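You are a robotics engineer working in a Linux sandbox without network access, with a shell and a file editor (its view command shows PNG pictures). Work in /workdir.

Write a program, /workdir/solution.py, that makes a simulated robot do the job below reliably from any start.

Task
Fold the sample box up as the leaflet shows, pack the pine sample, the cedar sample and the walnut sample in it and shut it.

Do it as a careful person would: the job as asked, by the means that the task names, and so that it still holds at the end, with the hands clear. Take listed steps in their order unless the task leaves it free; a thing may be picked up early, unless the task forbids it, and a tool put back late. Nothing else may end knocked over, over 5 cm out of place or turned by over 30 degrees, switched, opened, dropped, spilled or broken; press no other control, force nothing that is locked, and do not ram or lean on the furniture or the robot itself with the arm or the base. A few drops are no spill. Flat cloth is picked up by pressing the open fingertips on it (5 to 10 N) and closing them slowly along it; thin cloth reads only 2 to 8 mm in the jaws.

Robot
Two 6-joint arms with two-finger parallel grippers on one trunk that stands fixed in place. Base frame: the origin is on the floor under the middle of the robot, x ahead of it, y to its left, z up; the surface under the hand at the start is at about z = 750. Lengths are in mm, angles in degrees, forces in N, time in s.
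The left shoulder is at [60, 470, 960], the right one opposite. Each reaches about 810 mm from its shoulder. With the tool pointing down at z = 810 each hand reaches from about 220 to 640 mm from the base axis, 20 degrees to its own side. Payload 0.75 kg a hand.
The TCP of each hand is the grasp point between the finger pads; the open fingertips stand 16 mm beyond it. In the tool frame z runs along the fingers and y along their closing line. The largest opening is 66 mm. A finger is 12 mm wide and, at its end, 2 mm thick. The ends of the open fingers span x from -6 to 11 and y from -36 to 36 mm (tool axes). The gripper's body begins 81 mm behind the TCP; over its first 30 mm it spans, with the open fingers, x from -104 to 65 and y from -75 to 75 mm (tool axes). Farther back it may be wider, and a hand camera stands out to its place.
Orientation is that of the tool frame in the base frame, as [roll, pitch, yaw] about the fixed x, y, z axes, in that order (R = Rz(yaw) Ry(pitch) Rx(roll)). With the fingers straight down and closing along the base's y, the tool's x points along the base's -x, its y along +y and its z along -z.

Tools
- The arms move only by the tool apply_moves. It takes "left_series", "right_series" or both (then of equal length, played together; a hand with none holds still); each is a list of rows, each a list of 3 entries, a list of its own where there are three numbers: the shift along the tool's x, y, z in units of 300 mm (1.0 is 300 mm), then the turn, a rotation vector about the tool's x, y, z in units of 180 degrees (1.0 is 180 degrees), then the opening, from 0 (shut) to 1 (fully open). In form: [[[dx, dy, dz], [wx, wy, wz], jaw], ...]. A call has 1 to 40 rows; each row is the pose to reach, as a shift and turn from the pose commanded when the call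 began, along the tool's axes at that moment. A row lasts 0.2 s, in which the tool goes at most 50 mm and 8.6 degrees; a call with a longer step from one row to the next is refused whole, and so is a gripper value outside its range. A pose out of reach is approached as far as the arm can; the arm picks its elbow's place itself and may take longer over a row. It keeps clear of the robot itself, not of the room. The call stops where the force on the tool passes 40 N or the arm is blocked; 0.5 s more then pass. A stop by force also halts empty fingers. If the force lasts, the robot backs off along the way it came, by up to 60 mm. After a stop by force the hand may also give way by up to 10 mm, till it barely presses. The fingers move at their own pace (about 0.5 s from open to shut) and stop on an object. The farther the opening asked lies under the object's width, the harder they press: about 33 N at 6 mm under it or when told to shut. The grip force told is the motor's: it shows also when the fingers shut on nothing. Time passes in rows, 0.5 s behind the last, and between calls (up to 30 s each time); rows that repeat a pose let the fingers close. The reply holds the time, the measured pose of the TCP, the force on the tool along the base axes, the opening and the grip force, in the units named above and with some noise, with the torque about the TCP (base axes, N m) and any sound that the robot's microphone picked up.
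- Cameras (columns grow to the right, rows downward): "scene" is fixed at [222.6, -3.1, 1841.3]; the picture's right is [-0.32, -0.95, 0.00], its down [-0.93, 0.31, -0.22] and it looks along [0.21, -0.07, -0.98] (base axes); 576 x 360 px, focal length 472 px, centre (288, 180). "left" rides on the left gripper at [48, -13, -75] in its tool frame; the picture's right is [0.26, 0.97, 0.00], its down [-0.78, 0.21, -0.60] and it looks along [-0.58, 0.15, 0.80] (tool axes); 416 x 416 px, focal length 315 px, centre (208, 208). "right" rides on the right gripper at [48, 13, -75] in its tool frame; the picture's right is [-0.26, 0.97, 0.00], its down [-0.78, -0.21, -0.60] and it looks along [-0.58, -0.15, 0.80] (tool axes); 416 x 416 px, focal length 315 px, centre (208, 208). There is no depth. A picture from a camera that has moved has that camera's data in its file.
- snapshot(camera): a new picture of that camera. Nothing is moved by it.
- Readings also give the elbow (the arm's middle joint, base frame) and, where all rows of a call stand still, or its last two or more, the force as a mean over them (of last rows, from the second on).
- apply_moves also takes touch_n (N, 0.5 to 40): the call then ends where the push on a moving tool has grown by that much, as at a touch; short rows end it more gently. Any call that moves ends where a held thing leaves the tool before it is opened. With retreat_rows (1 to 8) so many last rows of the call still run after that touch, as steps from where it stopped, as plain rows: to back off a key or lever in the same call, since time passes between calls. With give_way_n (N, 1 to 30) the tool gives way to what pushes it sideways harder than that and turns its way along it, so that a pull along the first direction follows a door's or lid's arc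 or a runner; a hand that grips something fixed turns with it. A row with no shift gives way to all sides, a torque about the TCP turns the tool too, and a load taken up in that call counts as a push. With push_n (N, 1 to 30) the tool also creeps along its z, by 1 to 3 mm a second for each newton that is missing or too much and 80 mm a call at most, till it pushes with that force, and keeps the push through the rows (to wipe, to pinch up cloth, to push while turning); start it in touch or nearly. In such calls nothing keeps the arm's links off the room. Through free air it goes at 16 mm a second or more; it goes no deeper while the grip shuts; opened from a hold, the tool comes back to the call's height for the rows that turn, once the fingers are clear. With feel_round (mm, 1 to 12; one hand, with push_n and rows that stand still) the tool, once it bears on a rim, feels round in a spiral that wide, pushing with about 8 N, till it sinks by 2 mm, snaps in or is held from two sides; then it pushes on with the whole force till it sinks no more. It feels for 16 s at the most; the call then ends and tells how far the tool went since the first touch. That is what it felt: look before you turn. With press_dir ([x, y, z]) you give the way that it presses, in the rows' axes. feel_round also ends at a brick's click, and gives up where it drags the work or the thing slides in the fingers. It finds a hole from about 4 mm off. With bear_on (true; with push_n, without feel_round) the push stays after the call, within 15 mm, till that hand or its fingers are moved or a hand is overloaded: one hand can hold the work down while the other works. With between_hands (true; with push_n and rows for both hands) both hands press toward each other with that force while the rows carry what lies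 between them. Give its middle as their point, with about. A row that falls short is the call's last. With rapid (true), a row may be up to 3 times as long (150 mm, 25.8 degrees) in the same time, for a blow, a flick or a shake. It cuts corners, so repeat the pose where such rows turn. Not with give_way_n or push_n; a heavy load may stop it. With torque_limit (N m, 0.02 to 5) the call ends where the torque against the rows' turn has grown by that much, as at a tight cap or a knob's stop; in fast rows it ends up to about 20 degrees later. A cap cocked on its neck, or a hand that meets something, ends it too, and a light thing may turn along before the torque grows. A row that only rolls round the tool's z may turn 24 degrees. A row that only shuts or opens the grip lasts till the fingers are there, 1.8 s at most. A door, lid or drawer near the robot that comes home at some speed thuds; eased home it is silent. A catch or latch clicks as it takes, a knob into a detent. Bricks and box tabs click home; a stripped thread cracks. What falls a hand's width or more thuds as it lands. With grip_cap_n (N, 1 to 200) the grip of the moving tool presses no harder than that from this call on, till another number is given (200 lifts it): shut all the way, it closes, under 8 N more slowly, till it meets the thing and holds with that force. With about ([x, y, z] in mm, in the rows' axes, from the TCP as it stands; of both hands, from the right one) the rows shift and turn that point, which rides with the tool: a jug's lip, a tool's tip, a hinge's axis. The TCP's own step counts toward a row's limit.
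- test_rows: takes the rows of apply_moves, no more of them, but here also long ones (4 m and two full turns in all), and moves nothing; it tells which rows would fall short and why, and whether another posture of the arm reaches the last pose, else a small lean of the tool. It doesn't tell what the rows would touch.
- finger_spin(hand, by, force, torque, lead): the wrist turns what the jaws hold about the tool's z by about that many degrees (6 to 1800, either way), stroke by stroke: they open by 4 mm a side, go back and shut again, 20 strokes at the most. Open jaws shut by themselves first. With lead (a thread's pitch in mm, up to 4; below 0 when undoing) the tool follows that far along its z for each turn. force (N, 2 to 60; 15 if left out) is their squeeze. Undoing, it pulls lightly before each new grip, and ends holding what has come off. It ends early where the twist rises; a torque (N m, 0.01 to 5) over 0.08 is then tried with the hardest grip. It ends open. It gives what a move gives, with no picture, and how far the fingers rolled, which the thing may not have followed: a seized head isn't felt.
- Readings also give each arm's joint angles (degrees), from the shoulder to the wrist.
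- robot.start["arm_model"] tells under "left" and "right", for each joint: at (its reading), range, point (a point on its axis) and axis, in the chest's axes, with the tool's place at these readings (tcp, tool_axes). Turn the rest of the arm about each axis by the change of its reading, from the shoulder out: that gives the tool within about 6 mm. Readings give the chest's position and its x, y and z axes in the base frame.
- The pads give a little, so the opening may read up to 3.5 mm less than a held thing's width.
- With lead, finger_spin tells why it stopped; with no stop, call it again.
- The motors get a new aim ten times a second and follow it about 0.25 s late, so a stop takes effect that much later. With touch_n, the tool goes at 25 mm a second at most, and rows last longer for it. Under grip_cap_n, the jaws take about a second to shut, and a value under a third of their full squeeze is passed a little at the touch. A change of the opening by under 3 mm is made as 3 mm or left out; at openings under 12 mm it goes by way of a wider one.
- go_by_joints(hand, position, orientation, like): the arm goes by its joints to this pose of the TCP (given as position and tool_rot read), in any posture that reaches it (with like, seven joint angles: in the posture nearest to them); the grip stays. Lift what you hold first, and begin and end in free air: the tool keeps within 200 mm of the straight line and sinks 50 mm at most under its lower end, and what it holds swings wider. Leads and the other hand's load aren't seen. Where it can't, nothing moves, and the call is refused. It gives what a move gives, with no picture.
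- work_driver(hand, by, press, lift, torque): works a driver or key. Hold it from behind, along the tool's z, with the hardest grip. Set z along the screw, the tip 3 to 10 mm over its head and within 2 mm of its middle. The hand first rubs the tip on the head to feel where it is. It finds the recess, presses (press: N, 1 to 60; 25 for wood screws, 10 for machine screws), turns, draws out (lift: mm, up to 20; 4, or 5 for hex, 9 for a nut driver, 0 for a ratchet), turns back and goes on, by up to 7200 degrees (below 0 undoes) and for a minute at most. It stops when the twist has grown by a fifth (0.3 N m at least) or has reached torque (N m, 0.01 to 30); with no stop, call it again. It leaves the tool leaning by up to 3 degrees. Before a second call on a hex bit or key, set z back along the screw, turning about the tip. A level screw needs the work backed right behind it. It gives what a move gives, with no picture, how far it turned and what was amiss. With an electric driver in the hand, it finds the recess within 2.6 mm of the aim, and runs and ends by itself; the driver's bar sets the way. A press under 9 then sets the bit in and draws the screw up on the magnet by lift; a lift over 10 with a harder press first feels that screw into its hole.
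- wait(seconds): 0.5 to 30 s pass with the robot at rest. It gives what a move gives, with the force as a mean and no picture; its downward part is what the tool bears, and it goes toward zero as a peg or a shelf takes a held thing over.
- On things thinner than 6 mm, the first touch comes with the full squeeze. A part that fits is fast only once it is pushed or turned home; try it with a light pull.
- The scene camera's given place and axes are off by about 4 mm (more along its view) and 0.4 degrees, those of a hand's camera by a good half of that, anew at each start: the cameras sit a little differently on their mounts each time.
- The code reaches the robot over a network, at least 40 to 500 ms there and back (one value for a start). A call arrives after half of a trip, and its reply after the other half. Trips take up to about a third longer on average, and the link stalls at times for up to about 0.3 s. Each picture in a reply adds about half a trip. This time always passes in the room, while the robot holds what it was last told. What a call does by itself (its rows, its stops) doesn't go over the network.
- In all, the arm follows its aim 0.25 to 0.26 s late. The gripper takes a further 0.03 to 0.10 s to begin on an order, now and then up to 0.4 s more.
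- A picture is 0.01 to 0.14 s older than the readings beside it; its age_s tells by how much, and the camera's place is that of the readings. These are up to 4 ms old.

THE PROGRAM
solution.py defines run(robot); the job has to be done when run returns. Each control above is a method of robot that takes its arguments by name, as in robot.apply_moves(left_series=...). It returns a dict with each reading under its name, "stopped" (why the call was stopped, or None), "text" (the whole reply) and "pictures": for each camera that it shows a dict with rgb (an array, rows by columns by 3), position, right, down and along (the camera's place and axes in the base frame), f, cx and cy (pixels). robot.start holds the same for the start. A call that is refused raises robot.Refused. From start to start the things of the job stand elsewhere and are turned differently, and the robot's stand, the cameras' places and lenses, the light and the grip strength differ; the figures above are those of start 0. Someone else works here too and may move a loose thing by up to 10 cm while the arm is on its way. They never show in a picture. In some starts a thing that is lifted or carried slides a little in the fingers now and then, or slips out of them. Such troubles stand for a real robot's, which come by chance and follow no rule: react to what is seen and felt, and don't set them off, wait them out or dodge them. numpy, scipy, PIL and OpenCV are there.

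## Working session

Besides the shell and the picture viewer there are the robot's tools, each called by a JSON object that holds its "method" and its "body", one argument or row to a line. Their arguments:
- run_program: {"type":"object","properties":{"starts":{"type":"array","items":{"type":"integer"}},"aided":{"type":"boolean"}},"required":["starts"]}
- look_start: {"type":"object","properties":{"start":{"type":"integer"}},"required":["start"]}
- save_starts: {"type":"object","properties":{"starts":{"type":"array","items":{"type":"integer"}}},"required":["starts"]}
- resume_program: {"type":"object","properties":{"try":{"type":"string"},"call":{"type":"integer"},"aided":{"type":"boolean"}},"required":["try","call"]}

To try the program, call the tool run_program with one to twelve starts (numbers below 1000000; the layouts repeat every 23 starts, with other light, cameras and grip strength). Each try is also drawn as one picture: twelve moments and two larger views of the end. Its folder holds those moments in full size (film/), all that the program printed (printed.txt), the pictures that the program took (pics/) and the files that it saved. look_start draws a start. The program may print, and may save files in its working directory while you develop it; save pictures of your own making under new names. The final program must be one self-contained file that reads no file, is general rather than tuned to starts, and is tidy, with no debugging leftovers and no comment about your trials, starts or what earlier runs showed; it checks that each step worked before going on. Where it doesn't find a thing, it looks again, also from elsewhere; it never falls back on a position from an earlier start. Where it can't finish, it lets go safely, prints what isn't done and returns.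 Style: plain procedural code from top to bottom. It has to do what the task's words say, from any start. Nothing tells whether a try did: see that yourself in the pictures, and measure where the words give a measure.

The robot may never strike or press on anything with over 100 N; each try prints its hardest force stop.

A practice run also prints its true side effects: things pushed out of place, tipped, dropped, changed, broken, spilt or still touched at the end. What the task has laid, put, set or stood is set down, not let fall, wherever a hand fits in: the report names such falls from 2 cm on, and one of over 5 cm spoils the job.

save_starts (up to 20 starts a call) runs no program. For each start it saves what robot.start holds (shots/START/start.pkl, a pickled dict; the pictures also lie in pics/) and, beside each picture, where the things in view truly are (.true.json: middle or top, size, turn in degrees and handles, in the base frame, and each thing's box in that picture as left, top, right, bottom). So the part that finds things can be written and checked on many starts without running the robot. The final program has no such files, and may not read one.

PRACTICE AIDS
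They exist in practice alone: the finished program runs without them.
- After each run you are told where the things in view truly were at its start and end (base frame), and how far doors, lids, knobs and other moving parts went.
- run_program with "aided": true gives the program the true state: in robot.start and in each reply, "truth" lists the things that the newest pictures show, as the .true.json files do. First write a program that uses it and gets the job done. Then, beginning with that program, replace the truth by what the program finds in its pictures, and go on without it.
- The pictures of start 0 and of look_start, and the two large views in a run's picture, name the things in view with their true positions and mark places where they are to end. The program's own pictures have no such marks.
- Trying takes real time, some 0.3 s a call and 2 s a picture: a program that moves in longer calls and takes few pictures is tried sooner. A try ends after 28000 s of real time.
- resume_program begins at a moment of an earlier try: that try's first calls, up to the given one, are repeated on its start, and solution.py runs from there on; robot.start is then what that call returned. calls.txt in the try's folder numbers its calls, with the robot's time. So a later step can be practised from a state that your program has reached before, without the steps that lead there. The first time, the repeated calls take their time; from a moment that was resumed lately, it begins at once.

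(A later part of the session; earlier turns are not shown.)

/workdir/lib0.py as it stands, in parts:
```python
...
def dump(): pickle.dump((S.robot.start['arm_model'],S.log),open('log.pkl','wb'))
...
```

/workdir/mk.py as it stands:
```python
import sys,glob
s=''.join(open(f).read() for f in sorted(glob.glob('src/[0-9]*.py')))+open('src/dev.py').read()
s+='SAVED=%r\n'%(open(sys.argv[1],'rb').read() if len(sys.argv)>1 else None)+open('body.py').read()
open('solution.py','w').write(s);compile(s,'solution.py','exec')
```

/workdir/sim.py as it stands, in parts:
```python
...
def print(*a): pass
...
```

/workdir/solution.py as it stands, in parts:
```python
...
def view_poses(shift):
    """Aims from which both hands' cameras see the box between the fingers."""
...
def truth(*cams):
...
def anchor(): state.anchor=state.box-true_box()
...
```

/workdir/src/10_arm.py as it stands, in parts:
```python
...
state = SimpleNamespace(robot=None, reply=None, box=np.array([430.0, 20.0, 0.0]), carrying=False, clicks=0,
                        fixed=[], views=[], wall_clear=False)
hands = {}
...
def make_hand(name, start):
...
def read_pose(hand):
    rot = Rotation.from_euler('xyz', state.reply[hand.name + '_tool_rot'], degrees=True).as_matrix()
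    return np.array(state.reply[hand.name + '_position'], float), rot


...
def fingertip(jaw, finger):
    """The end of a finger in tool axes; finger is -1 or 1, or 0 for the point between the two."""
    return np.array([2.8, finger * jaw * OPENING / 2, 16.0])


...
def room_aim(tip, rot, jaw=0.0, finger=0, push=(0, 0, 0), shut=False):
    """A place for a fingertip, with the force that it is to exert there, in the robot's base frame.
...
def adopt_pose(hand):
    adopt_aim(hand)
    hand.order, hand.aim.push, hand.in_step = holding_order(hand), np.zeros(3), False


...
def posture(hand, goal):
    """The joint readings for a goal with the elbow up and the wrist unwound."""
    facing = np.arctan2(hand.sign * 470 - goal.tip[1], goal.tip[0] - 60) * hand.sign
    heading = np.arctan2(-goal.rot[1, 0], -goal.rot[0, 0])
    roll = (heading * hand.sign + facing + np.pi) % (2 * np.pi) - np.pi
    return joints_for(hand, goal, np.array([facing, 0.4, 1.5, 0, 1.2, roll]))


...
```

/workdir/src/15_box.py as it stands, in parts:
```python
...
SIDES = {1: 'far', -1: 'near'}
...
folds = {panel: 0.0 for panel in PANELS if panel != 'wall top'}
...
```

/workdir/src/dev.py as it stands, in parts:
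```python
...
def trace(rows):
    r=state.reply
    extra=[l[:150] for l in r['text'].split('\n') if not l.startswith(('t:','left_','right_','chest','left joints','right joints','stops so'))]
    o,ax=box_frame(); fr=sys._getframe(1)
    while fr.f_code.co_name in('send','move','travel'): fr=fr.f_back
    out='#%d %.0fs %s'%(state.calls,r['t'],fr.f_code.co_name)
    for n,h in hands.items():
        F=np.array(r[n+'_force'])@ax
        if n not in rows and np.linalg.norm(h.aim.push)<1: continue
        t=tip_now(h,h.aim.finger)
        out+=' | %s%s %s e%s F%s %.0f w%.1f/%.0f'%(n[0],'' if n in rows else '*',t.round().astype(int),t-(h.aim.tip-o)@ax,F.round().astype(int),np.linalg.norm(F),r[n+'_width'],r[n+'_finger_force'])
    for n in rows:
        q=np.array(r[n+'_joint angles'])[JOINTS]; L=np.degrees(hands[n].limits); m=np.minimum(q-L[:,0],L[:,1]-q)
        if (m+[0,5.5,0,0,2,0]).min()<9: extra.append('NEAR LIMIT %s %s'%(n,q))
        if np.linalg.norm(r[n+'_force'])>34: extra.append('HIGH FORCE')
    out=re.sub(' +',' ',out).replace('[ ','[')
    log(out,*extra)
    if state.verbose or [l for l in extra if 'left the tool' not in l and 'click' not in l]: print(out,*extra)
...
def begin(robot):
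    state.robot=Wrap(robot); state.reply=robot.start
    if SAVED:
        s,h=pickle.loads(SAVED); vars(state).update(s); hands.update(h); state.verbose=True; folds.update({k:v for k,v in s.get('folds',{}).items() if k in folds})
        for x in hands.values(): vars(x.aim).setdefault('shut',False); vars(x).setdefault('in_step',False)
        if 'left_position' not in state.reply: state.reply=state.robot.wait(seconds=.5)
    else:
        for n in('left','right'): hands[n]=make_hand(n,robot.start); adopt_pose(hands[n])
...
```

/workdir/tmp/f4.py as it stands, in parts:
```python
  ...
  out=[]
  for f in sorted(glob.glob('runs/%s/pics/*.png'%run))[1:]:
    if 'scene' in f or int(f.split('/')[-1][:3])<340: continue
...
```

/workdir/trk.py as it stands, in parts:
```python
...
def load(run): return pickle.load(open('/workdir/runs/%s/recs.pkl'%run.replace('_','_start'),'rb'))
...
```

{"method": "run_program", "body": {
  "starts": [510,513,518],
  "aided": true
}}

```text
start 510: the program ran to its end; ended at 865 s after 417 calls; force stops 0; side effects: none; picture: runs/093_start510/film.png
truly, at the start (base frame, mm): sample box middle [420.0, -1.0, 751.0], turned 13.0 degrees; pine sample middle [338.0, -283.0, 763.0], turned -108.0 degrees; sample box inside top [419.0, 1.0, 753.0], turned 13.0 degrees; cedar sample middle [428.0, -296.0, 763.0], turned -67.0 degrees; walnut sample middle [570.0, -284.0, 763.0], turned -88.0 degrees; sample box left back ear middle [285.0, 89.0, 751.0], turned to 0.0 degrees (shut 90.0, open 0.0); sample box back wall middle [394.0, 114.0, 751.0], turned to -0.0 degrees (shut 90.0, open 0.0); sample box left side middle [310.0, -25.0, 751.0], turned to 0.0 degrees (shut 90.0, open 0.0); sample box right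 back ear middle [504.0, 137.0, 751.0], turned to 0.0 degrees (shut 90.0, open 0.0); sample box lid middle [370.0, 223.0, 751.0], turned to 0.0 degrees (shut 90.0, open 0.0); sample box right side middle [529.0, 24.0, 751.0], turned to 0.0 degrees (shut 90.0, open 0.0); sample box left lid wing middle [270.0, 204.0, 751.0], turned to 0.0 degrees (shut 90.0, open 0.0); sample box front wall middle [445.0, -115.0, 751.0], turned to -0.0 degrees (shut 90.0, open 0.0); sample box left front ear middle [336.0, -140.0, 751.0], turned to -0.0 degrees (shut 90.0, open 0.0); sample box wall top middle [451.0, -144.0, 751.0], turned to -0.0 degrees (shut 90.0, open 0.0); sample box inner wall middle [458.0, -171.0, 751.0], turned to 0.0 degrees (shut 90.0, open 0.0)
truly, at the end (base frame, mm): sample box wall top middle [400.0, -46.0, 803.0], turned to 88.7 degrees (shut 90.0, open 0.0); sample box front wall middle [400.0, -50.0, 777.0], turned to 89.5 degrees (shut 90.0, open 0.0); sample box lid flap middle [400.0, -38.0, 780.0], turned to 85.5 degrees (shut 90.0, open 0.0); sample box inner wall middle [400.0, -43.0, 778.0], turned to 91.8 degrees (shut 90.0, open 0.0); sample box lid middle [399.0, 49.0, 802.0], turned to 92.9 degrees (shut 90.0, open 0.0); sample box right lid wing middle [481.0, 47.0, 782.0], turned to 88.9 degrees (shut 90.0, open 0.0); sample box right side middle [485.0, 43.0, 777.0], turned to 89.9 degrees (shut 90.0, open 0.0); sample box left lid wing middle [316.0, 45.0, 782.0], turned to 88.6 degrees (shut 90.0, open 0.0); sample box left side middle [312.0, 41.0, 777.0], turned to 89.9 degrees (shut 90.0, open 0.0); sample box back wall middle [398.0, 135.0, 777.0], turned to 87.5 degrees (shut 90.0, open 0.0); leaflet middle [771.0, 5.0, 883.0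], turned -88.0 degrees
truly, parts that move: sample box left back ear turns from 90 (shut) to 0 (open) degrees: 0 at the start, -78.8 to 161.5 on the way, 89.5 at the end; sample box back wall turns from 90 (shut) to 0 (open) degrees: -0 at the start, -0.5 to 90.6 on the way, 87.5 at the end; sample box left side turns from 90 (shut) to 0 (open) degrees: 0 at the start, 0 to 161.1 on the way, 89.9 at the end; sample box right back ear turns from 90 (shut) to 0 (open) degrees: 0 at the start, -78.1 to 158.6 on the way, 89.5 at the end; sample box lid turns from 90 (shut) to 0 (open) degrees: 0 at the start, -1.1 to 92.9 on the way, 92.9 at the end; sample box right side turns from 90 (shut) to 0 (open) degrees: 0 at the start, 0 to 160.8 on the way, 89.9 at the end; sample box left lid wing turns from 90 (shut) to 0 (open) degrees: 0 at the start, -0.2 to 151.5 on the way, 88.6 at the end; sample box front wall turns from 90 (shut) to 0 (open) degrees: -0 at the start, -0.1 to 90.6 on the way, 89.5 at the end
#88 170s fold_side | l [-53 -27 27] e[-3.6 -1.9 6. ] F[-17 17 25] 34 w36.4/4 | r* [45 -30 7] e[-0.7 -2.6 -0.2] F[4 0 19] 20 w0.0/24 HIGH FORCE
The box is folded, packed and shut.

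start 513: the program ran to its end; ended at 895 s after 421 calls; force stops 0; side effects: none; picture: runs/093_start513/film.png
truly, at the start (base frame, mm): sample box middle [474.0, 46.0, 751.0], turned 8.0 degrees; pine sample middle [334.0, -297.0, 763.0], turned -104.0 degrees; sample box inside top [474.0, 48.0, 753.0], turned 8.0 degrees; cedar sample middle [439.0, -285.0, 763.0], turned -111.0 degrees; walnut sample middle [590.0, -323.0, 763.0], turned -52.0 degrees; sample box left side middle [363.0, 30.0, 751.0], turned to 0.0 degrees (shut 90.0, open 0.0); sample box left back ear middle [346.0, 145.0, 751.0], turned to 0.0 degrees (shut 90.0, open 0.0); sample box inner wall middle [500.0, -126.0, 751.0], turned to 0.0 degrees (shut 90.0, open 0.0); sample box left front ear middle [381.0, -86.0, 751.0], turned to -0.0 degrees (shut 90.0, open 0.0); sample box wall top middle [496.0, -98.0, 751.0], turned to -0.0 degrees (shut 90.0, open 0.0); sample box front wall middle [491.0, -70.0, 751.0], turned to -0.0 degrees (shut 90.0, open 0.0); sample box back wall middle [457.0, 162.0, 751.0], turned to -0.0 degrees (shut 90.0, open 0.0); sample box left lid wing middle [339.0, 261.0, 751.0], turned to 0.0 degrees (shut 90.0, open 0.0); sample box right front ear middle [602.0, -54.0, 751.0], turned to -0.0 degrees (shut 90.0, open 0.0); sample box lid middle [440.0, 273.0, 751.0], turned to 0.0 degrees (shut 90.0, open 0.0); sample box right side middle [585.0, 63.0, 751.0], turned to 0.0 degrees (shut 90.0, open 0.0)
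truly, at the end (base frame, mm): sample box wall top middle [407.0, -46.0, 803.0], turned to 88.9 degrees (shut 90.0, open 0.0); sample box front wall middle [407.0, -49.0, 777.0], turned to 89.5 degrees (shut 90.0, open 0.0); sample box lid flap middle [407.0, -38.0, 781.0], turned to 85.8 degrees (shut 90.0, open 0.0); sample box inner wall middle [407.0, -43.0, 777.0], turned to 91.6 degrees (shut 90.0, open 0.0); sample box lid middle [407.0, 50.0, 802.0], turned to 92.5 degrees (shut 90.0, open 0.0); sample box right lid wing middle [489.0, 47.0, 782.0], turned to 88.7 degrees (shut 90.0, open 0.0); sample box left lid wing middle [324.0, 46.0, 782.0], turned to 88.0 degrees (shut 90.0, open 0.0); sample box right side middle [493.0, 43.0, 777.0], turned to 90.0 degrees (shut 90.0, open 0.0); sample box left side middle [320.0, 43.0, 777.0], turned to 90.0 degrees (shut 90.0, open 0.0); sample box back wall middle [406.0, 135.0, 777.0], turned to 87.5 degrees (shut 90.0, open 0.0); leaflet middle [736.0, 59.0, 883.0], turned -88.0 degrees
truly, parts that move: sample box left side turns from 90 (shut) to 0 (open) degrees: 0 at the start, 0 to 160.9 on the way, 90 at the end; sample box left back ear turns from 90 (shut) to 0 (open) degrees: 0 at the start, -78.4 to 158 on the way, 89.5 at the end; sample box inner wall turns from 90 (shut) to 0 (open) degrees: 0 at the start, 0 to 114.5 on the way, 91.6 at the end; sample box left front ear turns from 90 (shut) to 0 (open) degrees: -0 at the start, -78.4 to 151.1 on the way, 89.6 at the end; sample box wall top turns from 90 (shut) to 0 (open) degrees: -0 at the start, -0 to 97 on the way, 88.9 at the end; sample box front wall turns from 90 (shut) to 0 (open) degrees: -0 at the start, -0.1 to 90.8 on the way,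 89.5 at the end; sample box back wall turns from 90 (shut) to 0 (open) degrees: -0 at the start, -0.5 to 90.6 on the way, 87.5 at the end; sample box left lid wing turns from 90 (shut) to 0 (open) degrees: 0 at the start, -0.3 to 150.3 on the way, 88 at the end
The box is folded, packed and shut.

start 518: the program ran to its end; ended at 855 s after 433 calls; force stops 0; side effects: none; picture: runs/093_start518/film.png
truly, at the start (base frame, mm): sample box middle [386.0, -4.0, 751.0], turned 5.0 degrees; pine sample middle [354.0, -311.0, 763.0], turned -85.0 degrees; sample box inside top [386.0, -2.0, 753.0], turned 5.0 degrees; cedar sample middle [454.0, -314.0, 763.0], turned -83.0 degrees; walnut sample middle [572.0, -326.0, 763.0], turned -118.0 degrees; sample box left side middle [274.0, -14.0, 751.0], turned to -0.0 degrees (shut 90.0, open 0.0); sample box front wall middle [396.0, -121.0, 751.0], turned to -0.0 degrees (shut 90.0, open 0.0); sample box left front ear middle [285.0, -131.0, 751.0], turned to -0.0 degrees (shut 90.0, open 0.0); sample box back wall middle [375.0, 113.0, 751.0], turned to -0.0 degrees (shut 90.0, open 0.0); sample box wall top middle [399.0, -150.0, 751.0], turned to -0.0 degrees (shut 90.0, open 0.0); sample box right side middle [497.0, 6.0, 751.0], turned to 0.0 degrees (shut 90.0, open 0.0); sample box left back ear middle [264.0, 102.0, 751.0], turned to 0.0 degrees (shut 90.0, open 0.0); sample box inner wall middle [401.0, -178.0, 751.0], turned to 0.0 degrees (shut 90.0, open 0.0); sample box right front ear middle [508.0, -111.0, 751.0], turned to -0.0 degrees (shut 90.0, open 0.0); sample box right back ear middle [487.0, 122.0, 751.0], turned to 0.0 degrees (shut 90.0, open 0.0); sample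 box lid middle [365.0, 224.0, 751.0], turned to 0.0 degrees (shut 90.0, open 0.0)
truly, at the end (base frame, mm): sample box wall top middle [393.0, -47.0, 803.0], turned to 90.2 degrees (shut 90.0, open 0.0); sample box lid flap middle [393.0, -40.0, 783.0], turned to 86.2 degrees (shut 90.0, open 0.0); sample box front wall middle [393.0, -51.0, 777.0], turned to 89.5 degrees (shut 90.0, open 0.0); sample box inner wall middle [393.0, -44.0, 777.0], turned to 90.3 degrees (shut 90.0, open 0.0); sample box lid middle [393.0, 48.0, 803.0], turned to 92.1 degrees (shut 90.0, open 0.0); sample box left lid wing middle [310.0, 45.0, 783.0], turned to 88.0 degrees (shut 90.0, open 0.0); sample box right side middle [480.0, 40.0, 777.0], turned to 89.9 degrees (shut 90.0, open 0.0); sample box left side middle [307.0, 42.0, 777.0], turned to 89.9 degrees (shut 90.0, open 0.0); sample box back wall middle [394.0, 134.0, 777.0], turned to 87.5 degrees (shut 90.0, open 0.0)
truly, parts that move: sample box left side turns from 90 (shut) to 0 (open) degrees: -0 at the start, -0 to 160.7 on the way, 89.9 at the end; sample box front wall turns from 90 (shut) to 0 (open) degrees: -0 at the start, -0.1 to 90.8 on the way, 89.5 at the end; sample box left front ear turns from 90 (shut) to 0 (open) degrees: -0 at the start, -77.7 to 153.4 on the way, 89.6 at the end; sample box back wall turns from 90 (shut) to 0 (open) degrees: -0 at the start, -0.6 to 90.6 on the way, 87.5 at the end; sample box wall top turns from 90 (shut) to 0 (open) degrees: -0 at the start, -0 to 96.7 on the way, 90.2 at the end; sample box right side turns from 90 (shut) to 0 (open) degrees: 0 at the start, 0 to 161.2 on the way, 89.9 at the end; sample box left back ear turns from 90 (shut) to 0 (open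) degrees: 0 at the start, -77.6 to 157.8 on the way, 89.5 at the end; sample box inner wall turns from 90 (shut) to 0 (open) degrees: 0 at the start, 0 to 110.8 on the way, 90.3 at the end
#281 572s look | l [-61 299 370] e[-0.3 0.5 -0.4] F[-12 1 -7] 14 w66.1/0 | r [11 -200 271] e[-0.9 -0.4 0.5] F[-1 0 -5] 5 w63.5/0 NEAR LIMIT left [ 23.6  15.5  55.2  -5.5 119.2 -70. ]
#303 624s look | l [-59 298 369] e[0.1 -0.4 -0.7] F[-7 2 -5] 9 w66.1/0 | r [9 -200 270] e[-2.2 -0.1 -0.2] F[-2 1 -5] 5 w66.1/0 NEAR LIMIT left [ 23.5  15.7  55.1  -5.6 119.5 -70. ]
The box is folded, packed and shut.
```

```bash
cd /workdir && cat off.py trk.py; cat rect.py | head -20; ls shots | tr '\n' ' '; ls runs/092_start518; head -12 runs/092_start518/calls.txt; ls runs/092_start518/pics | head -32 | tr '\n' ' '; cat runs/092_start518/pics/000_left.json
```

```text
import glob,pickle
exec(''.join(open(f).read() for f in sorted(glob.glob('/workdir/src/[0-9]*.py'))))
np.set_printoptions(suppress=True,precision=1,linewidth=200)
state.reply=pickle.load(open('/workdir/shots/0/start.pkl','rb'))
for n in('left','right'): hands[n]=make_hand(n,state.reply); adopt_pose(hands[n])
def trace(r): pass
def reach(n,g):
    h=hands[n];tcp=g.tip-g.rot@fingertip(g.jaw,g.finger);d=np.linalg.norm(tcp-200*g.rot[:,2]-[60,470*h.sign,960])
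    try: return round(d),np.degrees(posture(h,g)).round().astype(int)
    except Trouble: return round(d),'X'
exec(open('/workdir/off.py').read())
import time
from PIL import Image
def log(*a): pass
def load(run): return pickle.load(open('/workdir/runs/%s/recs.pkl'%run.replace('_','_start'),'rb'))
def views_of(r):
    vs=[]
    for n,(o,m) in r['arms'].items(): hands[n].offset,hands[n].mount=o,m
    for c,p,rep in r["shots"]:
        if c=="scene": continue
        state.reply=rep; state.robot=SimpleNamespace(snapshot=lambda camera:{'pictures':{camera:p},'text':''}); v=take_view(c); v.raw=p['rgb']; vs.append(v)
    return vs
def overlay(v,cam=None,sc=2,txt='',ang=None):
    im=cv2.resize(np.ascontiguousarray(v.raw).astype('uint8'),None,fx=sc,fy=sc,interpolation=cv2.INTER_CUBIC)
    e=edges_in_view(v,cam or v.camera,pose_box(ang or folds))
    for f in(0,1):
        for p,h in zip(e.pixels[f][e.seen[f]],EDGES.hinge[e.seen[f]]): cv2.circle(im,tuple(np.int32(((p+.5)*sc-.5)*16)),10,(0,255,0) if h==0 else (0,200,255),-1,cv2.LINE_AA,4)
    c=cv2.findContours(cv2.resize(v.free,None,fx=sc,fy=sc,interpolation=0),cv2.RETR_LIST,cv2.CHAIN_APPROX_SIMPLE)[0]; cv2.drawContours(im,c,-1,(255,0,255),1)
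    cv2.putText(im,txt,(3,14),0,.5,(0,255,255),1); return im
def show(ims,cols,out='tmp/m.png'):
    while len(ims)%cols: ims.append(ims[0]*0)
    Image.fromarray(np.vstack([np.hstack(ims[i:i+cols]) for i in range(0,len(ims),cols)])).save(out)
import numpy as np, json, cv2
def loadpic(f):
    c=json.load(open(f.replace('.png','.json'))); c={k:np.array(v) for k,v in c.items()}
    c['rgb']=cv2.imread(f)[:,:,::-1].copy(); return c
def proj(c,P):
    d=P-c['position']; z=d@c['along']
    return np.stack([c['cx']+c['f']*(d@c['right'])/z,c['cy']+c['f']*(d@c['down'])/z],-1)
def rect(c,ctr,yaw,xr,yr,s,z=753):
    ys=np.arange(yr[1],yr[0],-1/s); xs=np.arange(xr[1],xr[0],-1/s)
    Y,X=np.meshgrid(ys,xs); a=np.radians(yaw)
    P=np.stack([ctr[0]+X*np.cos(a)-Y*np.sin(a),ctr[1]+X*np.sin(a)+Y*np.cos(a),X*0+z],-1)
    uv=proj(c,P).astype(np.float32)-0.5
    return cv2.remap(c['rgb'],uv[...,0],uv[...,1],cv2.INTER_CUBIC)
0 1 10 11 12 13 14 15 16 17 18 19 2 20 21 22 3 4 5 6 7 8 9 calls.txt
film
film.png
pics
printed.txt
solution.py
1 2.8 s go_by_joints
2 3.9 s go_by_joints
3 6.2 s apply_moves
4 6.3 s snapshot
5 8.0 s apply_moves
6 8.2 s snapshot
7 10.8 s apply_moves
8 11.0 s snapshot
9 14.2 s apply_moves
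10 14.4 s snapshot
11 16.7 s apply_moves
12 16.8 s snapshot
000_left.json 000_left.png 000_right.json 000_right.png 000_scene.json 000_scene.png 005_left.json 005_left.png 007_left.json 007_left.png 009_left.json 009_left.png 012_left.json 012_left.png 014_left.json 014_left.png 016_left.json 016_left.png 021_right.json 021_right.png 023_right.json 023_right.png 026_right.json 026_right.png 028_right.json 028_right.png 031_right.json 031_right.png 035_left.json 035_left.png 039_left.json 039_left.png {"position": [305.0, -31.7, 1026.0], "right": [-0.2479, 0.9685, 0.0233], "down": [0.7844, 0.1866, 0.5916], "along": [0.5685, 0.1649, -0.8059], "f": 315.0, "cx": 208.0, "cy": 208.0, "age_s": 0.129}
```

{"method": "save_starts", "body": {
  "starts": [510,513,518]
}}

```text
shots/510: start.pkl, pics/000_scene.true.json, pics/000_right.true.json, pics/000_left.true.json
shots/513: start.pkl, pics/000_scene.true.json, pics/000_right.true.json, pics/000_left.true.json
shots/518: start.pkl, pics/000_scene.true.json, pics/000_right.true.json, pics/000_left.true.json
```

```bash
cd /workdir && cat > replay.py <<'E'
# offline replay of an unaided try's pictures: python3 replay.py 092_start518 -> estimates and state_<call>.pkl
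import sys,os,json
exec(open('/workdir/trk.py').read())
RUN=sys.argv[1]; D='/workdir/runs/%s/'%RUN; S=pickle.load(open('/workdir/shots/%s/start.pkl'%RUN.split('start')[1],'rb'))
state.reply=dict(S); MOUNT={}
def cam_axes(p):
    u,_,v=np.linalg.svd(np.array([p['right'],p['down'],p['along']]).T); return u@v
for n in('left','right'):
    hands[n]=make_hand(n,S); adopt_pose(hands[n]); t,r=read_pose(hands[n]); p=S['pictures'][n]
    MOUNT[n]=((np.array(p['position'])-t)@r, r.T@cam_axes(p))
FILES=[f for f in sorted(glob.glob(D+'pics/*.png')) if '/000_' not in f]
CALLS=[int(l.split()[0]) for l in open(D+'calls.txt') if 'snapshot' in l]
assert len(FILES)==len(CALLS),(len(FILES),len(CALLS))
POS=[0]; state.step=''; VIEWS={}
def snapshot(camera):
    f=FILES[POS[0]]; assert f.endswith(camera+'.png'),(f,camera); state.calls=CALLS[POS[0]]; POS[0]+=1
    p=json.load(open(f[:-3]+'json')); p['rgb']=np.array(Image.open(f).convert('RGB'))
    rot=cam_axes(p)@MOUNT[camera][1].T; tcp=np.array(p['position'])-rot@MOUNT[camera][0]; h=hands[camera]
    off=h.offset; h.offset=np.zeros(6); q=posture(h,room_aim(tcp+rot@fingertip(1,0),rot,1)); h.offset=off
    state.reply.update({camera+'_position':tcp,camera+'_tool_rot':Rotation.from_matrix(rot).as_euler('xyz',degrees=True),camera+'_joint angles':np.degrees(np.insert(q,2,0)),camera+'_width':66.})
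    state.raw=p['rgb']
    return {'pictures':{camera:p},'text':''}
state.robot=SimpleNamespace(snapshot=snapshot,Refused=KeyError)
_tv=take_view
def take_view(n):
    v=_tv(n); v.raw=state.raw; VIEWS[state.calls]=v; return v
nop=lambda *a,**k:None
def move(left=None,right=None,**k):
    for n,p in(('left',left),('right',right)):
        if p is not None: hands[n].aim=p[-1] if isinstance(p,list) else p
travel=settle=pause=unwind=check_grip=back_off=fold_side=raise_front=lock_front=raise_lid=fold_wing=fold_flap=press_home=make_room=nop
def slide_box(new): print('   slide',new-state.box); state.box=np.array(new,float)
shift_box=slide_box
def fold_ear(side,end): folds[SIDES[side]+' side']=86
def shut_lid(): folds.update({'back wall': 88.0, 'lid': 92.0, 'flap': 86.0})
def pack(piece,slot):
    while FILES[POS[0]].endswith('right.png'): take_view('right')
ab=lambda k:''.join(w[0] for w in k.split()); OLD={}
def record(tag,share=None):
    if tag!='look': return
    ch=[k for k,v in folds.items() if abs(v-OLD.get(k,0))>=2]; OLD.update({k:folds[k] for k in ch})
    print(state.calls,ab(state.step),'%.2f'%share,state.box,' '.join('%s=%d'%(ab(k),round(folds[k])) for k in ch))
    for h in hands.values(): h.in_step=False
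    pickle.dump(({k:v for k,v in vars(state).items() if k not in('robot','reply','raw')}|{'folds':folds},hands),open(D+'state_%d.pkl'%state.calls,'wb'))
    pickle.dump(VIEWS,open(D+'views.pkl','wb')) if 0 else 0
LOCKED=int(sys.argv[2]) if len(sys.argv)>2 else 0
_il=is_locked
def is_locked(): return _il() or (LOCKED and state.calls>=LOCKED)
try:
    for f in(set_up,fold_tray,fold_lid,pack_samples,shut_box): f()
except (Trouble,AssertionError,IndexError) as e: print('END',repr(e))
pickle.dump((VIEWS,hands),open(D+'views.pkl','wb'))
E
(python3 replay.py 092_start513 > tmp/r513.txt 2>&1 &  python3 replay.py 092_start518 > tmp/r518.txt 2>&1 & python3 replay.py 092_start510 > tmp/r510.txt 2>&1; wait); tail -n 50 tmp/r513.txt tmp/r518.txt; tail -n 8 tmp/r510.txt
```

```text
==> tmp/r513.txt <==

==> tmp/r518.txt <==
32  0.94 [392.7  -1.1   5.4] 
   slide [15.3 57.  -3.5]
40 rtfs 0.93 [413.3  57.3   2.7] 
   slide [ 2.7 28.7 -2.7]
48 rtfs 0.93 [421.3  84.7   0.9] 
69 rtfs 0.93 [419.9  85.7   1.5] fs=96 ffe=-45 fbe=-43
88 rtns 0.92 [421.1  85.2   1.1] ns=94 nfe=-43 nbe=-41
107 ftnbe 0.90 [423.3  85.8   0.6] ns=85 nfe=-22 nbe=92
124 ftfbe 0.90 [426.2  88.3   0.3] fs=90 ffe=-23 fbe=89
   slide [-10.2  -2.3  -0.3]
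132 ftnfe 0.89 [418.4  84.    0.3] 
151 ftnfe 0.90 [418.1  83.5   0.1] nfe=93
167 ftffe 0.90 [418.9  83.5  -0.3] ffe=93
188 rtfw 0.88 [416.8  84.8  -0.5] fw=46 iw=10
215 ltfw 0.87 [417.6  87.2   0. ] ns=89 ffe=85 nfe=84 fw=89 iw=71
233 ltfw 0.69 [417.7  87.4   0. ] ffe=102 nfe=86 fbe=92 nbe=95 iw=68
245 ltfw 0.58 [401.   94.    8.3] ffe=80 nfe=83 nbe=99 fw=25 iw=73
264 ltfw 0.70 [403.7  62.8  11.1] ffe=86 nfe=85 fbe=90 nbe=93 fw=90 iw=41
276 ltfw 0.45 [399.9  52.8   7.5] fs=75 ns=94 ffe=91 nfe=89 nbe=95 fw=51 iw=106
END Trouble('the box was not found')
168 ftffe 0.90 [417.4  85.8   0.6] ffe=95
189 rtfw 0.89 [417.6  84.    0.6] fw=46 iw=16
218 ltfw 0.84 [418.   89.5   0.8] fs=88 ffe=102 nfe=79 fw=81 iw=76
237 ltfw 0.66 [416.5  88.7   1.3] ns=90 ffe=107 nfe=85 fw=88 iw=71
249 ltfw 0.56 [409.7  89.4   8.6] fs=94 ns=85 ffe=93 nfe=87 fbe=95 nbe=113 fw=32 iw=51
270 ltfw 0.68 [408.1  60.7  10.3] fs=89 ns=90 ffe=126 nfe=91 fbe=89 nbe=93 fw=89 iw=68
281 ltfw 0.44 [402.8  55.9   4. ] fs=82 ffe=96 nfe=77 nbe=95 fw=47 iw=94
END Trouble('the box was not found')
```

```bash
cd /workdir && python3 replay.py 092_start513 2>&1 | tail -32; python3 replay.py 092_start518 215 2>&1 | tail -n +14; python3 replay.py 092_start510 218 2>&1 | tail -n 14
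```

```text
32  0.93 [468.8  42.6   7.8] 
   slide [-43.8  36.   -6.5]
40 rtfs 0.93 [430.4  78.4   3.6] 
   slide [-14.4   7.6  -3.6]
48 rtfs 0.94 [420.6  83.3   1.6] 
68 rtfs 0.92 [418.5  86.3   3. ] fs=96 ffe=-45 fbe=-43
87 rtns 0.93 [417.8  83.5   3.2] ns=96 nfe=-45 nbe=-43
104 ftnbe 0.91 [415.6  82.2   3.6] ns=86 nfe=-22 nbe=92
119 ftfbe 0.91 [418.   81.9   3.2] fs=92 ffe=-20 fbe=90
139 ftnfe 0.91 [418.7  83.    3. ] nfe=92
157 ftffe 0.91 [418.5  84.5   2.3] ffe=96
178 rtfw 0.89 [419.5  83.6   2.4] fw=44 iw=19
202 ltfw 0.90 [420.8  86.5   2.8] ns=91 ffe=89 nfe=85 fw=48 iw=58
230 ltfw 0.87 [422.5  87.9   2.6] nfe=89 fw=44 iw=54
252 ltfw 0.88 [426.8  91.5   2.8] fw=47
   slide [-10.8  -5.5  -2.8]
260 ltfw 0.87 [413.4  74.9  -1.8] fw=41
   slide [ 2.6 11.1  1.8]
268 ltfw 0.87 [413.5  74.   -1.9] 
   slide [ 2.5 12.   1.9]
276 ltfw 0.87 [413.   72.5  -1.6] fw=39
   slide [ 3.  13.5  1.6]
284 ltfw 0.87 [413.4  74.5  -1.3] 
   slide [ 2.6 11.5  1.3]
292 ltfw 0.87 [413.   76.   -1.3] 
316 ltfw 0.87 [415.7  79.   -1.1] fw=46
343 ltfw 0.87 [415.9  85.2  -1.3] 
END Trouble('locking the front wall did not work')
237 rtl 0.91 [416.2  89.1   1.1] ns=90 ffe=90 nfe=90 nbe=97 fw=90 iw=90 bw=41 l=17
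   slide [ -9.2 -29.1   8.9]
249 ftfw 0.90 [408.4  60.1  10. ] fbe=92 bw=39
270 ftfw 0.90 [407.9  61.1  10.3] f=-23 fw=89
   slide [  2.1 -26.1 -24.3]
281 ftnw 0.92 [410.7  34.9 -14.1] bw=37
304 ftnw 0.92 [412.7  35.  -13.6] bw=34 f=-25 nw=89
   slide [-16.7   5.   13.6]
315 ftf 0.91 [395.1  40.4   0. ] f=-29
338 ftf 0.92 [393.9  40.7  -0.1] bw=7 f=56
359 ptps 0.91 [394.   40.7  -0. ] nbe=94
377 ptcs 0.92 [393.8  40.8  -0. ] 
395 ptws 0.91 [394.3  40.1  -0.1] f=53
413 stl 0.92 [397.2  42.5  -0. ] bw=90 l=89 f=86
```

```bash
cd /workdir && python3 replay.py 092_start518 215 > tmp/r518.txt 2>&1; echo rc $?; tail -n +14 tmp/r518.txt; free -g | head -2; awk '$1>=178 && $1<=232' runs/092_start513/calls.txt | tr '\n' ';' | sed 's/ s apply_moves//g'
```

```text
rc 137
               total        used        free      shared  buff/cache   available
Mem:               3           0           3           0           0           3
178 393.5 s snapshot;179 398.4;180 400.4;181 401.8;182 405.9;183 409.8;184 411.4;185 412.5;186 415.4;187 418.1;188 419.7;189 421.7;190 423.7;191 426.2;192 427.8;193 429.8;194 433.4;195 434.4;196 435.8;197 437.2;198 445.0 s wait;199 447.2;200 449.4;201 449.7 s snapshot;202 450.1 s snapshot;203 455.2;204 457.2;205 458.6;206 462.9;207 467.3;208 469.9;209 471.8;210 474.0;211 475.6;212 477.6;213 479.6;214 482.0;215 484.1;216 486.4;217 490.0;218 491.1;219 492.1;220 493.1;221 494.1;222 495.6;223 497.0;224 504.8 s wait;225 507.0;226 509.2;227 510.2 s go_by_joints;228 511.2 s go_by_joints;229 511.5 s snapshot;230 511.9 s snapshot;231 517.2;232 519.1;bash: 12491 Killed                     python3 replay.py 092_start518 215 > tmp/r518.txt 2>&1
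```

```bash
cd /workdir && rm -f runs/092_start*/views.pkl && sed -i 's/VIEWS\[state.calls\]=v; return v/VIEWS[state.calls]=SimpleNamespace(**vars(v)); return v/' replay.py && sed -i "s/if k not in('robot','reply','raw')}|{'folds':folds}/if k not in('robot','reply','raw','views')}|{'folds':folds,'views':[SimpleNamespace(**{k:x for k,x in vars(v).items() if k not in('strength','edge','near_edge')}) for v in state.views]}/" replay.py && python3 replay.py 092_start518 215 > tmp/r518.txt 2>&1; echo rc $?; tail -n +14 tmp/r518.txt; python3 replay.py 092_start513 >/dev/null; python3 replay.py 092_start510 218 > /dev/null; ls -la runs/092_start513/state_178.pkl; df -h . | tail -1; du -sh runs
```

```text
rc 0
188 rtfw 0.88 [416.8  84.8  -0.5] fw=46 iw=10
215 ltfw 0.87 [417.6  87.2   0. ] ns=89 ffe=85 nfe=84 fw=89 iw=71
233 rtl 0.91 [417.3  87.1  -0.1] ffe=90 nfe=90 fbe=92 nbe=95 iw=90 bw=41 l=16
   slide [-10.3 -27.1  10.1]
245 ftfw 0.90 [404.7  60.6  10.2] bw=39
264 ftfw 0.91 [403.4  61.8  10.8] f=-19 fw=88
   slide [  6.6 -26.8 -24.8]
276 ftnw 0.92 [411.   35.6 -13.9] 
295 ftnw 0.91 [410.   35.1 -13.7] bw=34 nw=88
   slide [-14.    4.9  13.7]
306 ftf 0.90 [395.3  39.6  -0.3] 
328 ftf 0.90 [394.5  40.2  -0.6] bw=7 f=52
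353 ptps 0.90 [395.2  40.4  -0.5] 
376 ptcs 0.89 [395.6  40.2  -0.6] 
399 ptws 0.89 [395.7  39.4  -0.5] f=49
417 stl 0.81 [402.2  35.2  -0.3] bw=51 l=44 f=86
420 stl 0.83 [401.8  35.7  -0.5] l=40
438 stl 0.87 [403.4  37.8  -0.9] bw=53 f=60
456 stl 0.89 [415.4  47.8  -1.1] bw=51
474 stl 0.59 [436.5  65.6   1.3] bw=84 l=28
477 stl 0.87 [437.7 -13.3   1.5] bw=58 l=38
496 stl 0.69 [457.  -25.2   2.7] bw=109 l=-8 f=86
499 stl 0.84 [458.7 -68.    3. ] bw=52 l=43 f=60
END Trouble('shutting the lid did not work')
-rw-r--r-- 1 agent agent 19388035 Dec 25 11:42 runs/092_start513/state_178.pkl
/dev/vda        252G   33G   49G  40% /
31G	runs
```

```bash
cd /workdir && awk '$1>=396 && $1<=420' runs/092_start518/calls.txt | tr '\n' ';' | sed 's/ s apply_moves//g'; ls runs/092_start518/film; cat > body.py <<'E'
def job():
    state.verbose=True; state.anchor=np.zeros(3)
    for n in hands: adopt_pose(hands[n]); travel(n,view_poses(0)[n])
    T=truth('scene','left','right'); anchor(); print(state.anchor,state.box,folds)
    real=move
    def spy(**k):
        real(**k); truth('scene')
    globals()['move']=spy
    shut_lid()
    globals()['move']=real
    truth('scene','left','right')
E
python3 mk.py runs/092_start518/state_399.pkl; ls -la solution.py
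```

```text
396 789.1;397 791.2;398 791.4 s snapshot;399 791.6 s snapshot;400 797.4;401 802.1;402 806.6;403 809.1;404 811.4;405 813.7;406 816.2;407 818.1;408 819.1;409 821.4;410 824.3;411 833.0 s wait;412 833.8;413 835.5;414 837.4;415 840.3;416 840.5 s snapshot;417 840.7 s snapshot;418 848.9;419 849.1 s snapshot;420 849.3 s snapshot;00_0s.png
01_37s.png
02_74s.png
03_115s.png
04_173s.png
05_249s.png
06_350s.png
07_488s.png
08_667s.png
09_785s.png
10_925s.png
11_1065s.png
-rw-r--r-- 1 agent agent 55489035 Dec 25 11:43 solution.py
```

```bash
cd /workdir && cat > mk.py <<'E'
import sys,glob,pickle
s=''.join(open(f).read() for f in sorted(glob.glob('src/[0-9]*.py')))+open('src/dev.py').read()
saved=None
if len(sys.argv)>1:
    st,h=pickle.load(open(sys.argv[1],'rb'))
    if len(sys.argv)<3: st['views']=[]
    saved=pickle.dumps((st,h))
s+='SAVED=%r\n'%saved+open('body.py').read()
open('solution.py','w').write(s);compile(s,'solution.py','exec')
E
python3 mk.py runs/092_start518/state_399.pkl; ls -la solution.py
```

```text
-rw-r--r-- 1 agent agent 98777 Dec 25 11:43 solution.py
```

{"method": "resume_program", "body": {
  "try": "092_start518",
  "call": 399,
  "aided": true
}}

```text
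start 518: the program ran to its end; ended at 843 s after 38 calls; force stops 0; side effects: none; picture: runs/095_start518/film.png
truly, at the start (base frame, mm): sample box middle [386.0, -4.0, 751.0], turned 5.0 degrees; pine sample middle [354.0, -311.0, 763.0], turned -85.0 degrees; sample box inside top [386.0, -2.0, 753.0], turned 5.0 degrees; cedar sample middle [454.0, -314.0, 763.0], turned -83.0 degrees; walnut sample middle [572.0, -326.0, 763.0], turned -118.0 degrees; sample box left side middle [274.0, -14.0, 751.0], turned to -0.0 degrees (shut 90.0, open 0.0); sample box front wall middle [396.0, -121.0, 751.0], turned to -0.0 degrees (shut 90.0, open 0.0); sample box left front ear middle [285.0, -131.0, 751.0], turned to -0.0 degrees (shut 90.0, open 0.0); sample box back wall middle [375.0, 113.0, 751.0], turned to -0.0 degrees (shut 90.0, open 0.0); sample box wall top middle [399.0, -150.0, 751.0], turned to -0.0 degrees (shut 90.0, open 0.0); sample box right side middle [497.0, 6.0, 751.0], turned to 0.0 degrees (shut 90.0, open 0.0); sample box left back ear middle [264.0, 102.0, 751.0], turned to 0.0 degrees (shut 90.0, open 0.0); sample box inner wall middle [401.0, -178.0, 751.0], turned to 0.0 degrees (shut 90.0, open 0.0); sample box right front ear middle [508.0, -111.0, 751.0], turned to -0.0 degrees (shut 90.0, open 0.0); sample box right back ear middle [487.0, 122.0, 751.0], turned to 0.0 degrees (shut 90.0, open 0.0); sample box lid middle [365.0, 224.0, 751.0], turned to 0.0 degrees (shut 90.0, open 0.0)
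truly, at the end (base frame, mm): sample box lid flap middle [391.0, -60.0, 817.0], turned to -5.8 degrees (shut 90.0, open 0.0); sample box lid middle [393.0, 47.0, 808.0], turned to 89.2 degrees (shut 90.0, open 0.0); sample box back wall middle [394.0, 132.0, 777.0], turned to 87.2 degrees (shut 90.0, open 0.0); sample box left lid wing middle [310.0, 43.0, 788.0], turned to 88.1 degrees (shut 90.0, open 0.0); sample box right lid wing middle [475.0, 41.0, 788.0], turned to 88.0 degrees (shut 90.0, open 0.0); sample box left side middle [306.0, 40.0, 777.0], turned to 90.2 degrees (shut 90.0, open 0.0); sample box right side middle [479.0, 38.0, 777.0], turned to 90.1 degrees (shut 90.0, open 0.0); leaflet middle [746.0, 73.0, 883.0], turned -93.0 degrees
truly, parts that move: sample box left side turns from 90 (shut) to 0 (open) degrees: -0 at the start, -0 to 160.2 on the way, 90.2 at the end; sample box front wall turns from 90 (shut) to 0 (open) degrees: -0 at the start, -0.1 to 90.7 on the way, 89.4 at the end; sample box left front ear turns from 90 (shut) to 0 (open) degrees: -0 at the start, -76.3 to 155 on the way, 89.6 at the end; sample box back wall turns from 90 (shut) to 0 (open) degrees: -0 at the start, -0.8 to 90.6 on the way, 87.2 at the end; sample box wall top turns from 90 (shut) to 0 (open) degrees: -0 at the start, -0 to 97.4 on the way, 88.5 at the end; sample box right side turns from 90 (shut) to 0 (open) degrees: 0 at the start, 0 to 160.9 on the way, 90.1 at the end; sample box left back ear turns from 90 (shut) to 0 (open) degrees: 0 at the start, -76.2 to 160.5 on the way, 89.5 at the end; sample box inner wall turns from 90 (shut) to 0 (open) degrees: 0 at the start, 0 to 110.6 on the way, 90.7 at the end
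#400 793s job | l [-50 300 370] e[0.1 -0. 0.4] F[9 -3 6] 11 w65.8/0
#401 794s job | r [4 -200 270] e[-1.3 -0.1 0.3] F[-8 -6 -4] 11 w66.1/0
  T 389 36 751 -1.0 0 bw=7 fw=89 iw=90 l=14 lbe=94 lf=58 llw=89 ls=90 rbe=92 rfe=90 rlw=88 rs=90 wt=89
[6.7 3.4 0.5] [395.7  39.4  -0.5] {'far side': 90.0, 'near side': 90.0, 'far front ear': 90.0, 'near front ear': 90.0, 'far back ear': np.float64(91.23179092117404), 'near back ear': np.float64(93.57412636380316), 'front wall': 90.0, 'inner wall': 90.0, 'back wall': np.float64(7.0000038178860615), 'lid': np.float64(16.465186191778468), 'flap': np.float64(49.41688963125155), 'far wing': np.float64(88.48716736321398), 'near wing': np.float64(88.30878683041924)}
#406 798s spy | r [-2 -95 24] e[-2.1 -1.2 -2. ] F[-6 -6 5] 10 w51.9/0
  T 389 37 751 -1.0 0 
#408 803s spy | l [1 356 47] e[0.6 -0.2 -1.6] F[-5 -2 3] 7 w0.0/19
  T 389 37 751 -1.0 0 
#410 808s spy | l [0 51 203] e[-0.2 1.6 -1. ] F[-7 5 0] 9 w0.0/19
  T 389 38 751 -1.0 0 bw=78 l=32
#412 811s spy | l [-1 63 97] e[-1. 0.6 2.7] F[2 -2 5] 6 w66.1/0
  T 389 38 751 -1.0 0 bw=90 l=35
#414 813s spy | l [4 43 81] e[3.9 3. 2.2] F[-3 4 -2] 5 w65.8/0
  T 392 38 751 -1.0 0 l=60
#416 816s spy | r [0 -99 115] e[0.4 -1.8 -2. ] F[-7 -7 1] 10 w51.9/0
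  T 392 37 751 -1.0 0 
#418 819s spy | r [2 -75 92] e[2. -5.8 -4.8] F[-9 -12 0] 15 w52.2/1
  T 392 36 751 -1.0 0 l=58 lf=94
#420 821s spy | l [5 37 75] e[4.9 2.4 4.6] F[-7 10 6] 14 w65.8/0 | r [2 -78 69] e[2.3 -4.8 -2.9] F[2 0 3] 3 w51.9/0
  T 392 36 751 -1.0 0 l=66 lf=98
#422 822s spy | l [6 35 72] e[5.6 2.5 7.2] F[-7 10 9] 15 w65.8/0 | r [2 -85 60] e[2.2 -5.8 -5.3] F[4 2 -1] 5 w51.9/0
  T 393 34 751 -1.0 0 l=69 lf=92
#424 825s spy | r [-1 -113 89] e[-0.8 -2.6 -1.3] F[3 4 -5] 7 w51.9/0
  T 393 34 751 -1.0 0 l=74 lf=58
#426 828s spy | l [2 35 55] e[1.9 4.6 -2. ] F[-8 9 0] 12 w66.1/0 | r [2 -71 60] e[1.7 -1. 2.4] F[-2 -3 16] 16 w51.9/0
  T 393 39 751 -1.0 0 bw=88 l=92 lbe=90 lf=-28 rbe=90
#429 838s spy | l [-1 37 58] e[-1.2 0.2 -2.2] F[7 -7 -2] 10 w65.8/0 | r* [2 -71 59] e[2. -0.8 1.2] F[-1 -3 16] 16 w51.9/0
  T 393 39 751 -1.0 0 
#431 840s spy | l [1 70 137] e[2.2 1.8 -1.9] F[0 1 -5] 5 w65.8/0 | r* [2 -71 59] e[2. -0.7 1.2] F[0 -3 16] 16 w51.9/0
  T 393 39 751 -1.0 0 
#433 842s spy | r [-2 -72 150] e[-3.6 -1.4 0.7] F[-1 0 -5] 5 w51.9/0
  T 393 39 751 -1.0 0 l=89 lf=-6
  T 393 39 751 -1.0 0
```

```bash
cd /workdir && for r in 093_start518 093_start513 093_start510 080_start305 080_start306; do echo $r; grep "shut_lid" runs/$r/log.txt | tail -n +5 | head -7 | cut -c1-150; done
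```

```text
093_start518
#420 825s shut_lid | l [4 43 81] e[4.4 3.3 2.3] F[-2 4 -1] 4 w65.8/0
#421 828s shut_lid | r [-1 -99 117] e[-1. -1.1 -0.3] F[-8 -6 2] 10 w53.9/0
#422 830s shut_lid | r [4 -75 97] e[4.2 -5.5 0. ] F[-7 -10 2] 12 w53.9/0
#423 832s shut_lid | l [4 38 72] e[3.6 3.5 2.1] F[-4 6 4] 8 w65.8/0 | r [2 -77 71] e[2.3 -3.5 -1.4] F[1 1 4] 4 w53.9/0
#424 833s shut_lid | l [3 36 67] e[3.4 3.3 2.1] F[-6 7 3] 10 w65.8/0 | r [2 -81 64] e[1.5 -2.6 -0.9] F[4 3 0] 5 w53.9/0
#425 835s shut_lid | r [-2 -113 88] e[-2.4 -2.9 -2. ] F[-1 1 -6] 6 w53.9/0
#426 838s shut_lid | l [3 36 57] e[2.9 5.4 -0.5] F[-7 10 2] 13 w66.1/0 | r [1 -74 58] e[0.9 -3.7 -0.1] F[-1 -7 19] 20 w53.9/0
093_start513
#408 864s shut_lid | l [5 44 79] e[5.2 4.1 1. ] F[-1 4 -2] 5 w65.9/0
#409 867s shut_lid | r [-2 -98 116] e[-1.8 -0.4 -1.4] F[-6 -5 2] 8 w52.3/0
#410 870s shut_lid | r [4 -74 97] e[4.1 -4.6 -0.3] F[-7 -9 3] 12 w52.3/0
#411 872s shut_lid | l [4 38 71] e[4.2 3.4 0.6] F[-6 6 4] 10 w65.9/0 | r [3 -78 70] e[3. -4.1 -2.3] F[2 -1 4] 5 w52.3/0
#412 873s shut_lid | l [4 36 67] e[3.8 3.2 2.2] F[-7 9 3] 12 w65.9/0 | r [2 -81 65] e[2.2 -1.9 0. ] F[3 3 1] 4 w52.3/0
#413 875s shut_lid | r [-1 -112 87] e[-1.4 -1.9 -2.8] F[1 1 -6] 7 w52.3/0
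#414 878s shut_lid | l [3 34 57] e[2.7 3.5 -0.5] F[-6 8 1] 10 w66.0/0 | r [-1 -73 56] e[-0.7 -3.5 -1.7] F[-1 -6 17] 18 w52.6/2
093_start510
#404 834s shut_lid | l [4 42 79] e[4.2 2.8 0.8] F[-3 4 -1] 6 w65.5/0
#405 837s shut_lid | r [0 -99 115] e[-0.1 -1.2 -2.2] F[-7 -6 1] 10 w52.1/0
#406 839s shut_lid | r [5 -75 96] e[4.8 -5.1 -1.6] F[-7 -10 3] 13 w52.1/0
#407 841s shut_lid | l [4 38 70] e[4.1 3.4 -0.2] F[-8 8 4] 11 w65.5/0 | r [2 -77 70] e[2.5 -3.6 -2. ] F[2 0 4] 4 w52.1/0
#408 842s shut_lid | l [3 36 65] e[3.1 3.2 0.1] F[-7 8 4] 12 w65.5/0 | r [3 -81 65] e[2.6 -2.4 -0.3] F[3 2 1] 4 w52.1/0
#409 845s shut_lid | r [-1 -111 88] e[-1.1 -0.7 -1.5] F[2 2 -6] 7 w52.1/0
#410 848s shut_lid | l [2 34 56] e[1.9 3.8 -1.3] F[-7 8 2] 11 w65.8/1 | r [0 -74 56] e[0.1 -3.6 -2.1] F[-8 -9 16] 20 w52.5/1
080_start305
#471 946s shut_lid | l [5 44 80] e[5. 4.8 1.3] F[-1 5 -2] 5 w65.8/0
#472 948s shut_lid | r [-2 -99 114] e[-2.2 -0.9 -3.2] F[-7 -6 2] 9 w52.1/0
#473 950s shut_lid | r [3 -76 96] e[2.8 -6.2 -1.2] F[-7 -9 3] 12 w52.1/0
#474 952s shut_lid | l [4 39 71] e[4.1 4.5 0.6] F[-7 8 4] 11 w65.8/0 | r [1 -77 70] e[1.3 -3.6 -1.8] F[1 0 4] 4 w52.1/0
#475 954s shut_lid | l [4 36 65] e[4.2 4. 0.6] F[-8 9 4] 13 w65.8/0 | r [1 -81 65] e[0.8 -2.6 -0.2] F[4 2 0] 5 w52.1/0
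#476 956s shut_lid | r [-4 -111 88] e[-3.6 -1.4 -1.9] F[0 0 -6] 6 w52.1/0
#477 959s shut_lid | l [3 34 56] e[3. 4.1 -0.8] F[-7 8 1] 11 w66.1/0 | r [-1 -74 56] e[-1. -3.7 -1.9] F[-3 -6 17] 19 w52.5/1
080_start306
#462 879s shut_lid | l [5 44 81] e[5. 4.2 2.3] F[-1 4 -1] 4 w65.9/0
#463 881s shut_lid | r [0 -98 116] e[-0.1 0.2 -1.4] F[-8 -6 2] 10 w54.0/0
#464 884s shut_lid | r [5 -74 96] e[5. -4.4 -1.3] F[-7 -9 3] 11 w54.0/0
#465 886s shut_lid | l [4 39 71] e[4.3 4.1 0.9] F[-6 8 4] 11 w65.9/0 | r [3 -78 69] e[3.3 -4.4 -3.4] F[1 0 3] 3 w54.0/0
#466 887s shut_lid | l [5 37 66] e[4.6 4.2 1.1] F[-7 8 4] 11 w65.9/0 | r [3 -82 64] e[3.1 -2.8 -1.7] F[3 2 0] 3 w54.0/0
#467 889s shut_lid | r [-2 -113 85] e[-1.6 -2.6 -5.4] F[-1 0 -7] 7 w54.0/0
#468 892s shut_lid | l [1 32 57] e[1.1 1.7 -0.5] F[-7 7 2] 10 w65.9/0 | r [-2 -71 52] e[-2. -1.3 -5.5] F[-1 -1 13] 13 w54.1/0
```

```bash
cd /workdir && ls runs/095_start518/pics runs/095_start518/film | tr '\n' ' '; python3 - <<'E'
import glob
from PIL import Image
fs=sorted(glob.glob('runs/095_start518/pics/*scene.png'))
print(len(fs))
E
```

```text
runs/095_start518/film: 00_0s.png 01_50s.png 02_97s.png 03_173s.png 04_280s.png 05_435s.png 06_706s.png 07_795s.png 08_811s.png 09_821s.png 10_838s.png 11_843s.png  runs/095_start518/pics: 451_right.json 451_right.png 454_scene.json 454_scene.png 455_left.json 455_left.png 456_right.json 456_right.png 457_scene.json 457_scene.png 459_scene.json 459_scene.png 461_scene.json 461_scene.png 463_scene.json 463_scene.png 465_scene.json 465_scene.png 467_scene.json 467_scene.png 469_scene.json 469_scene.png 471_scene.json 471_scene.png 473_scene.json 473_scene.png 475_scene.json 475_scene.png 477_scene.json 477_scene.png 479_scene.json 479_scene.png 482_scene.json 482_scene.png 484_scene.json 484_scene.png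 486_scene.json 486_scene.png 487_scene.json 487_scene.png 488_left.json 488_left.png 489_right.json 489_right.png 17
```

```bash
cd /workdir && cat > body.py <<'E'
def job():
    truth('scene','left','right')
E
python3 mk.py runs/092_start518/state_399.pkl
```

```text
(no output)
```

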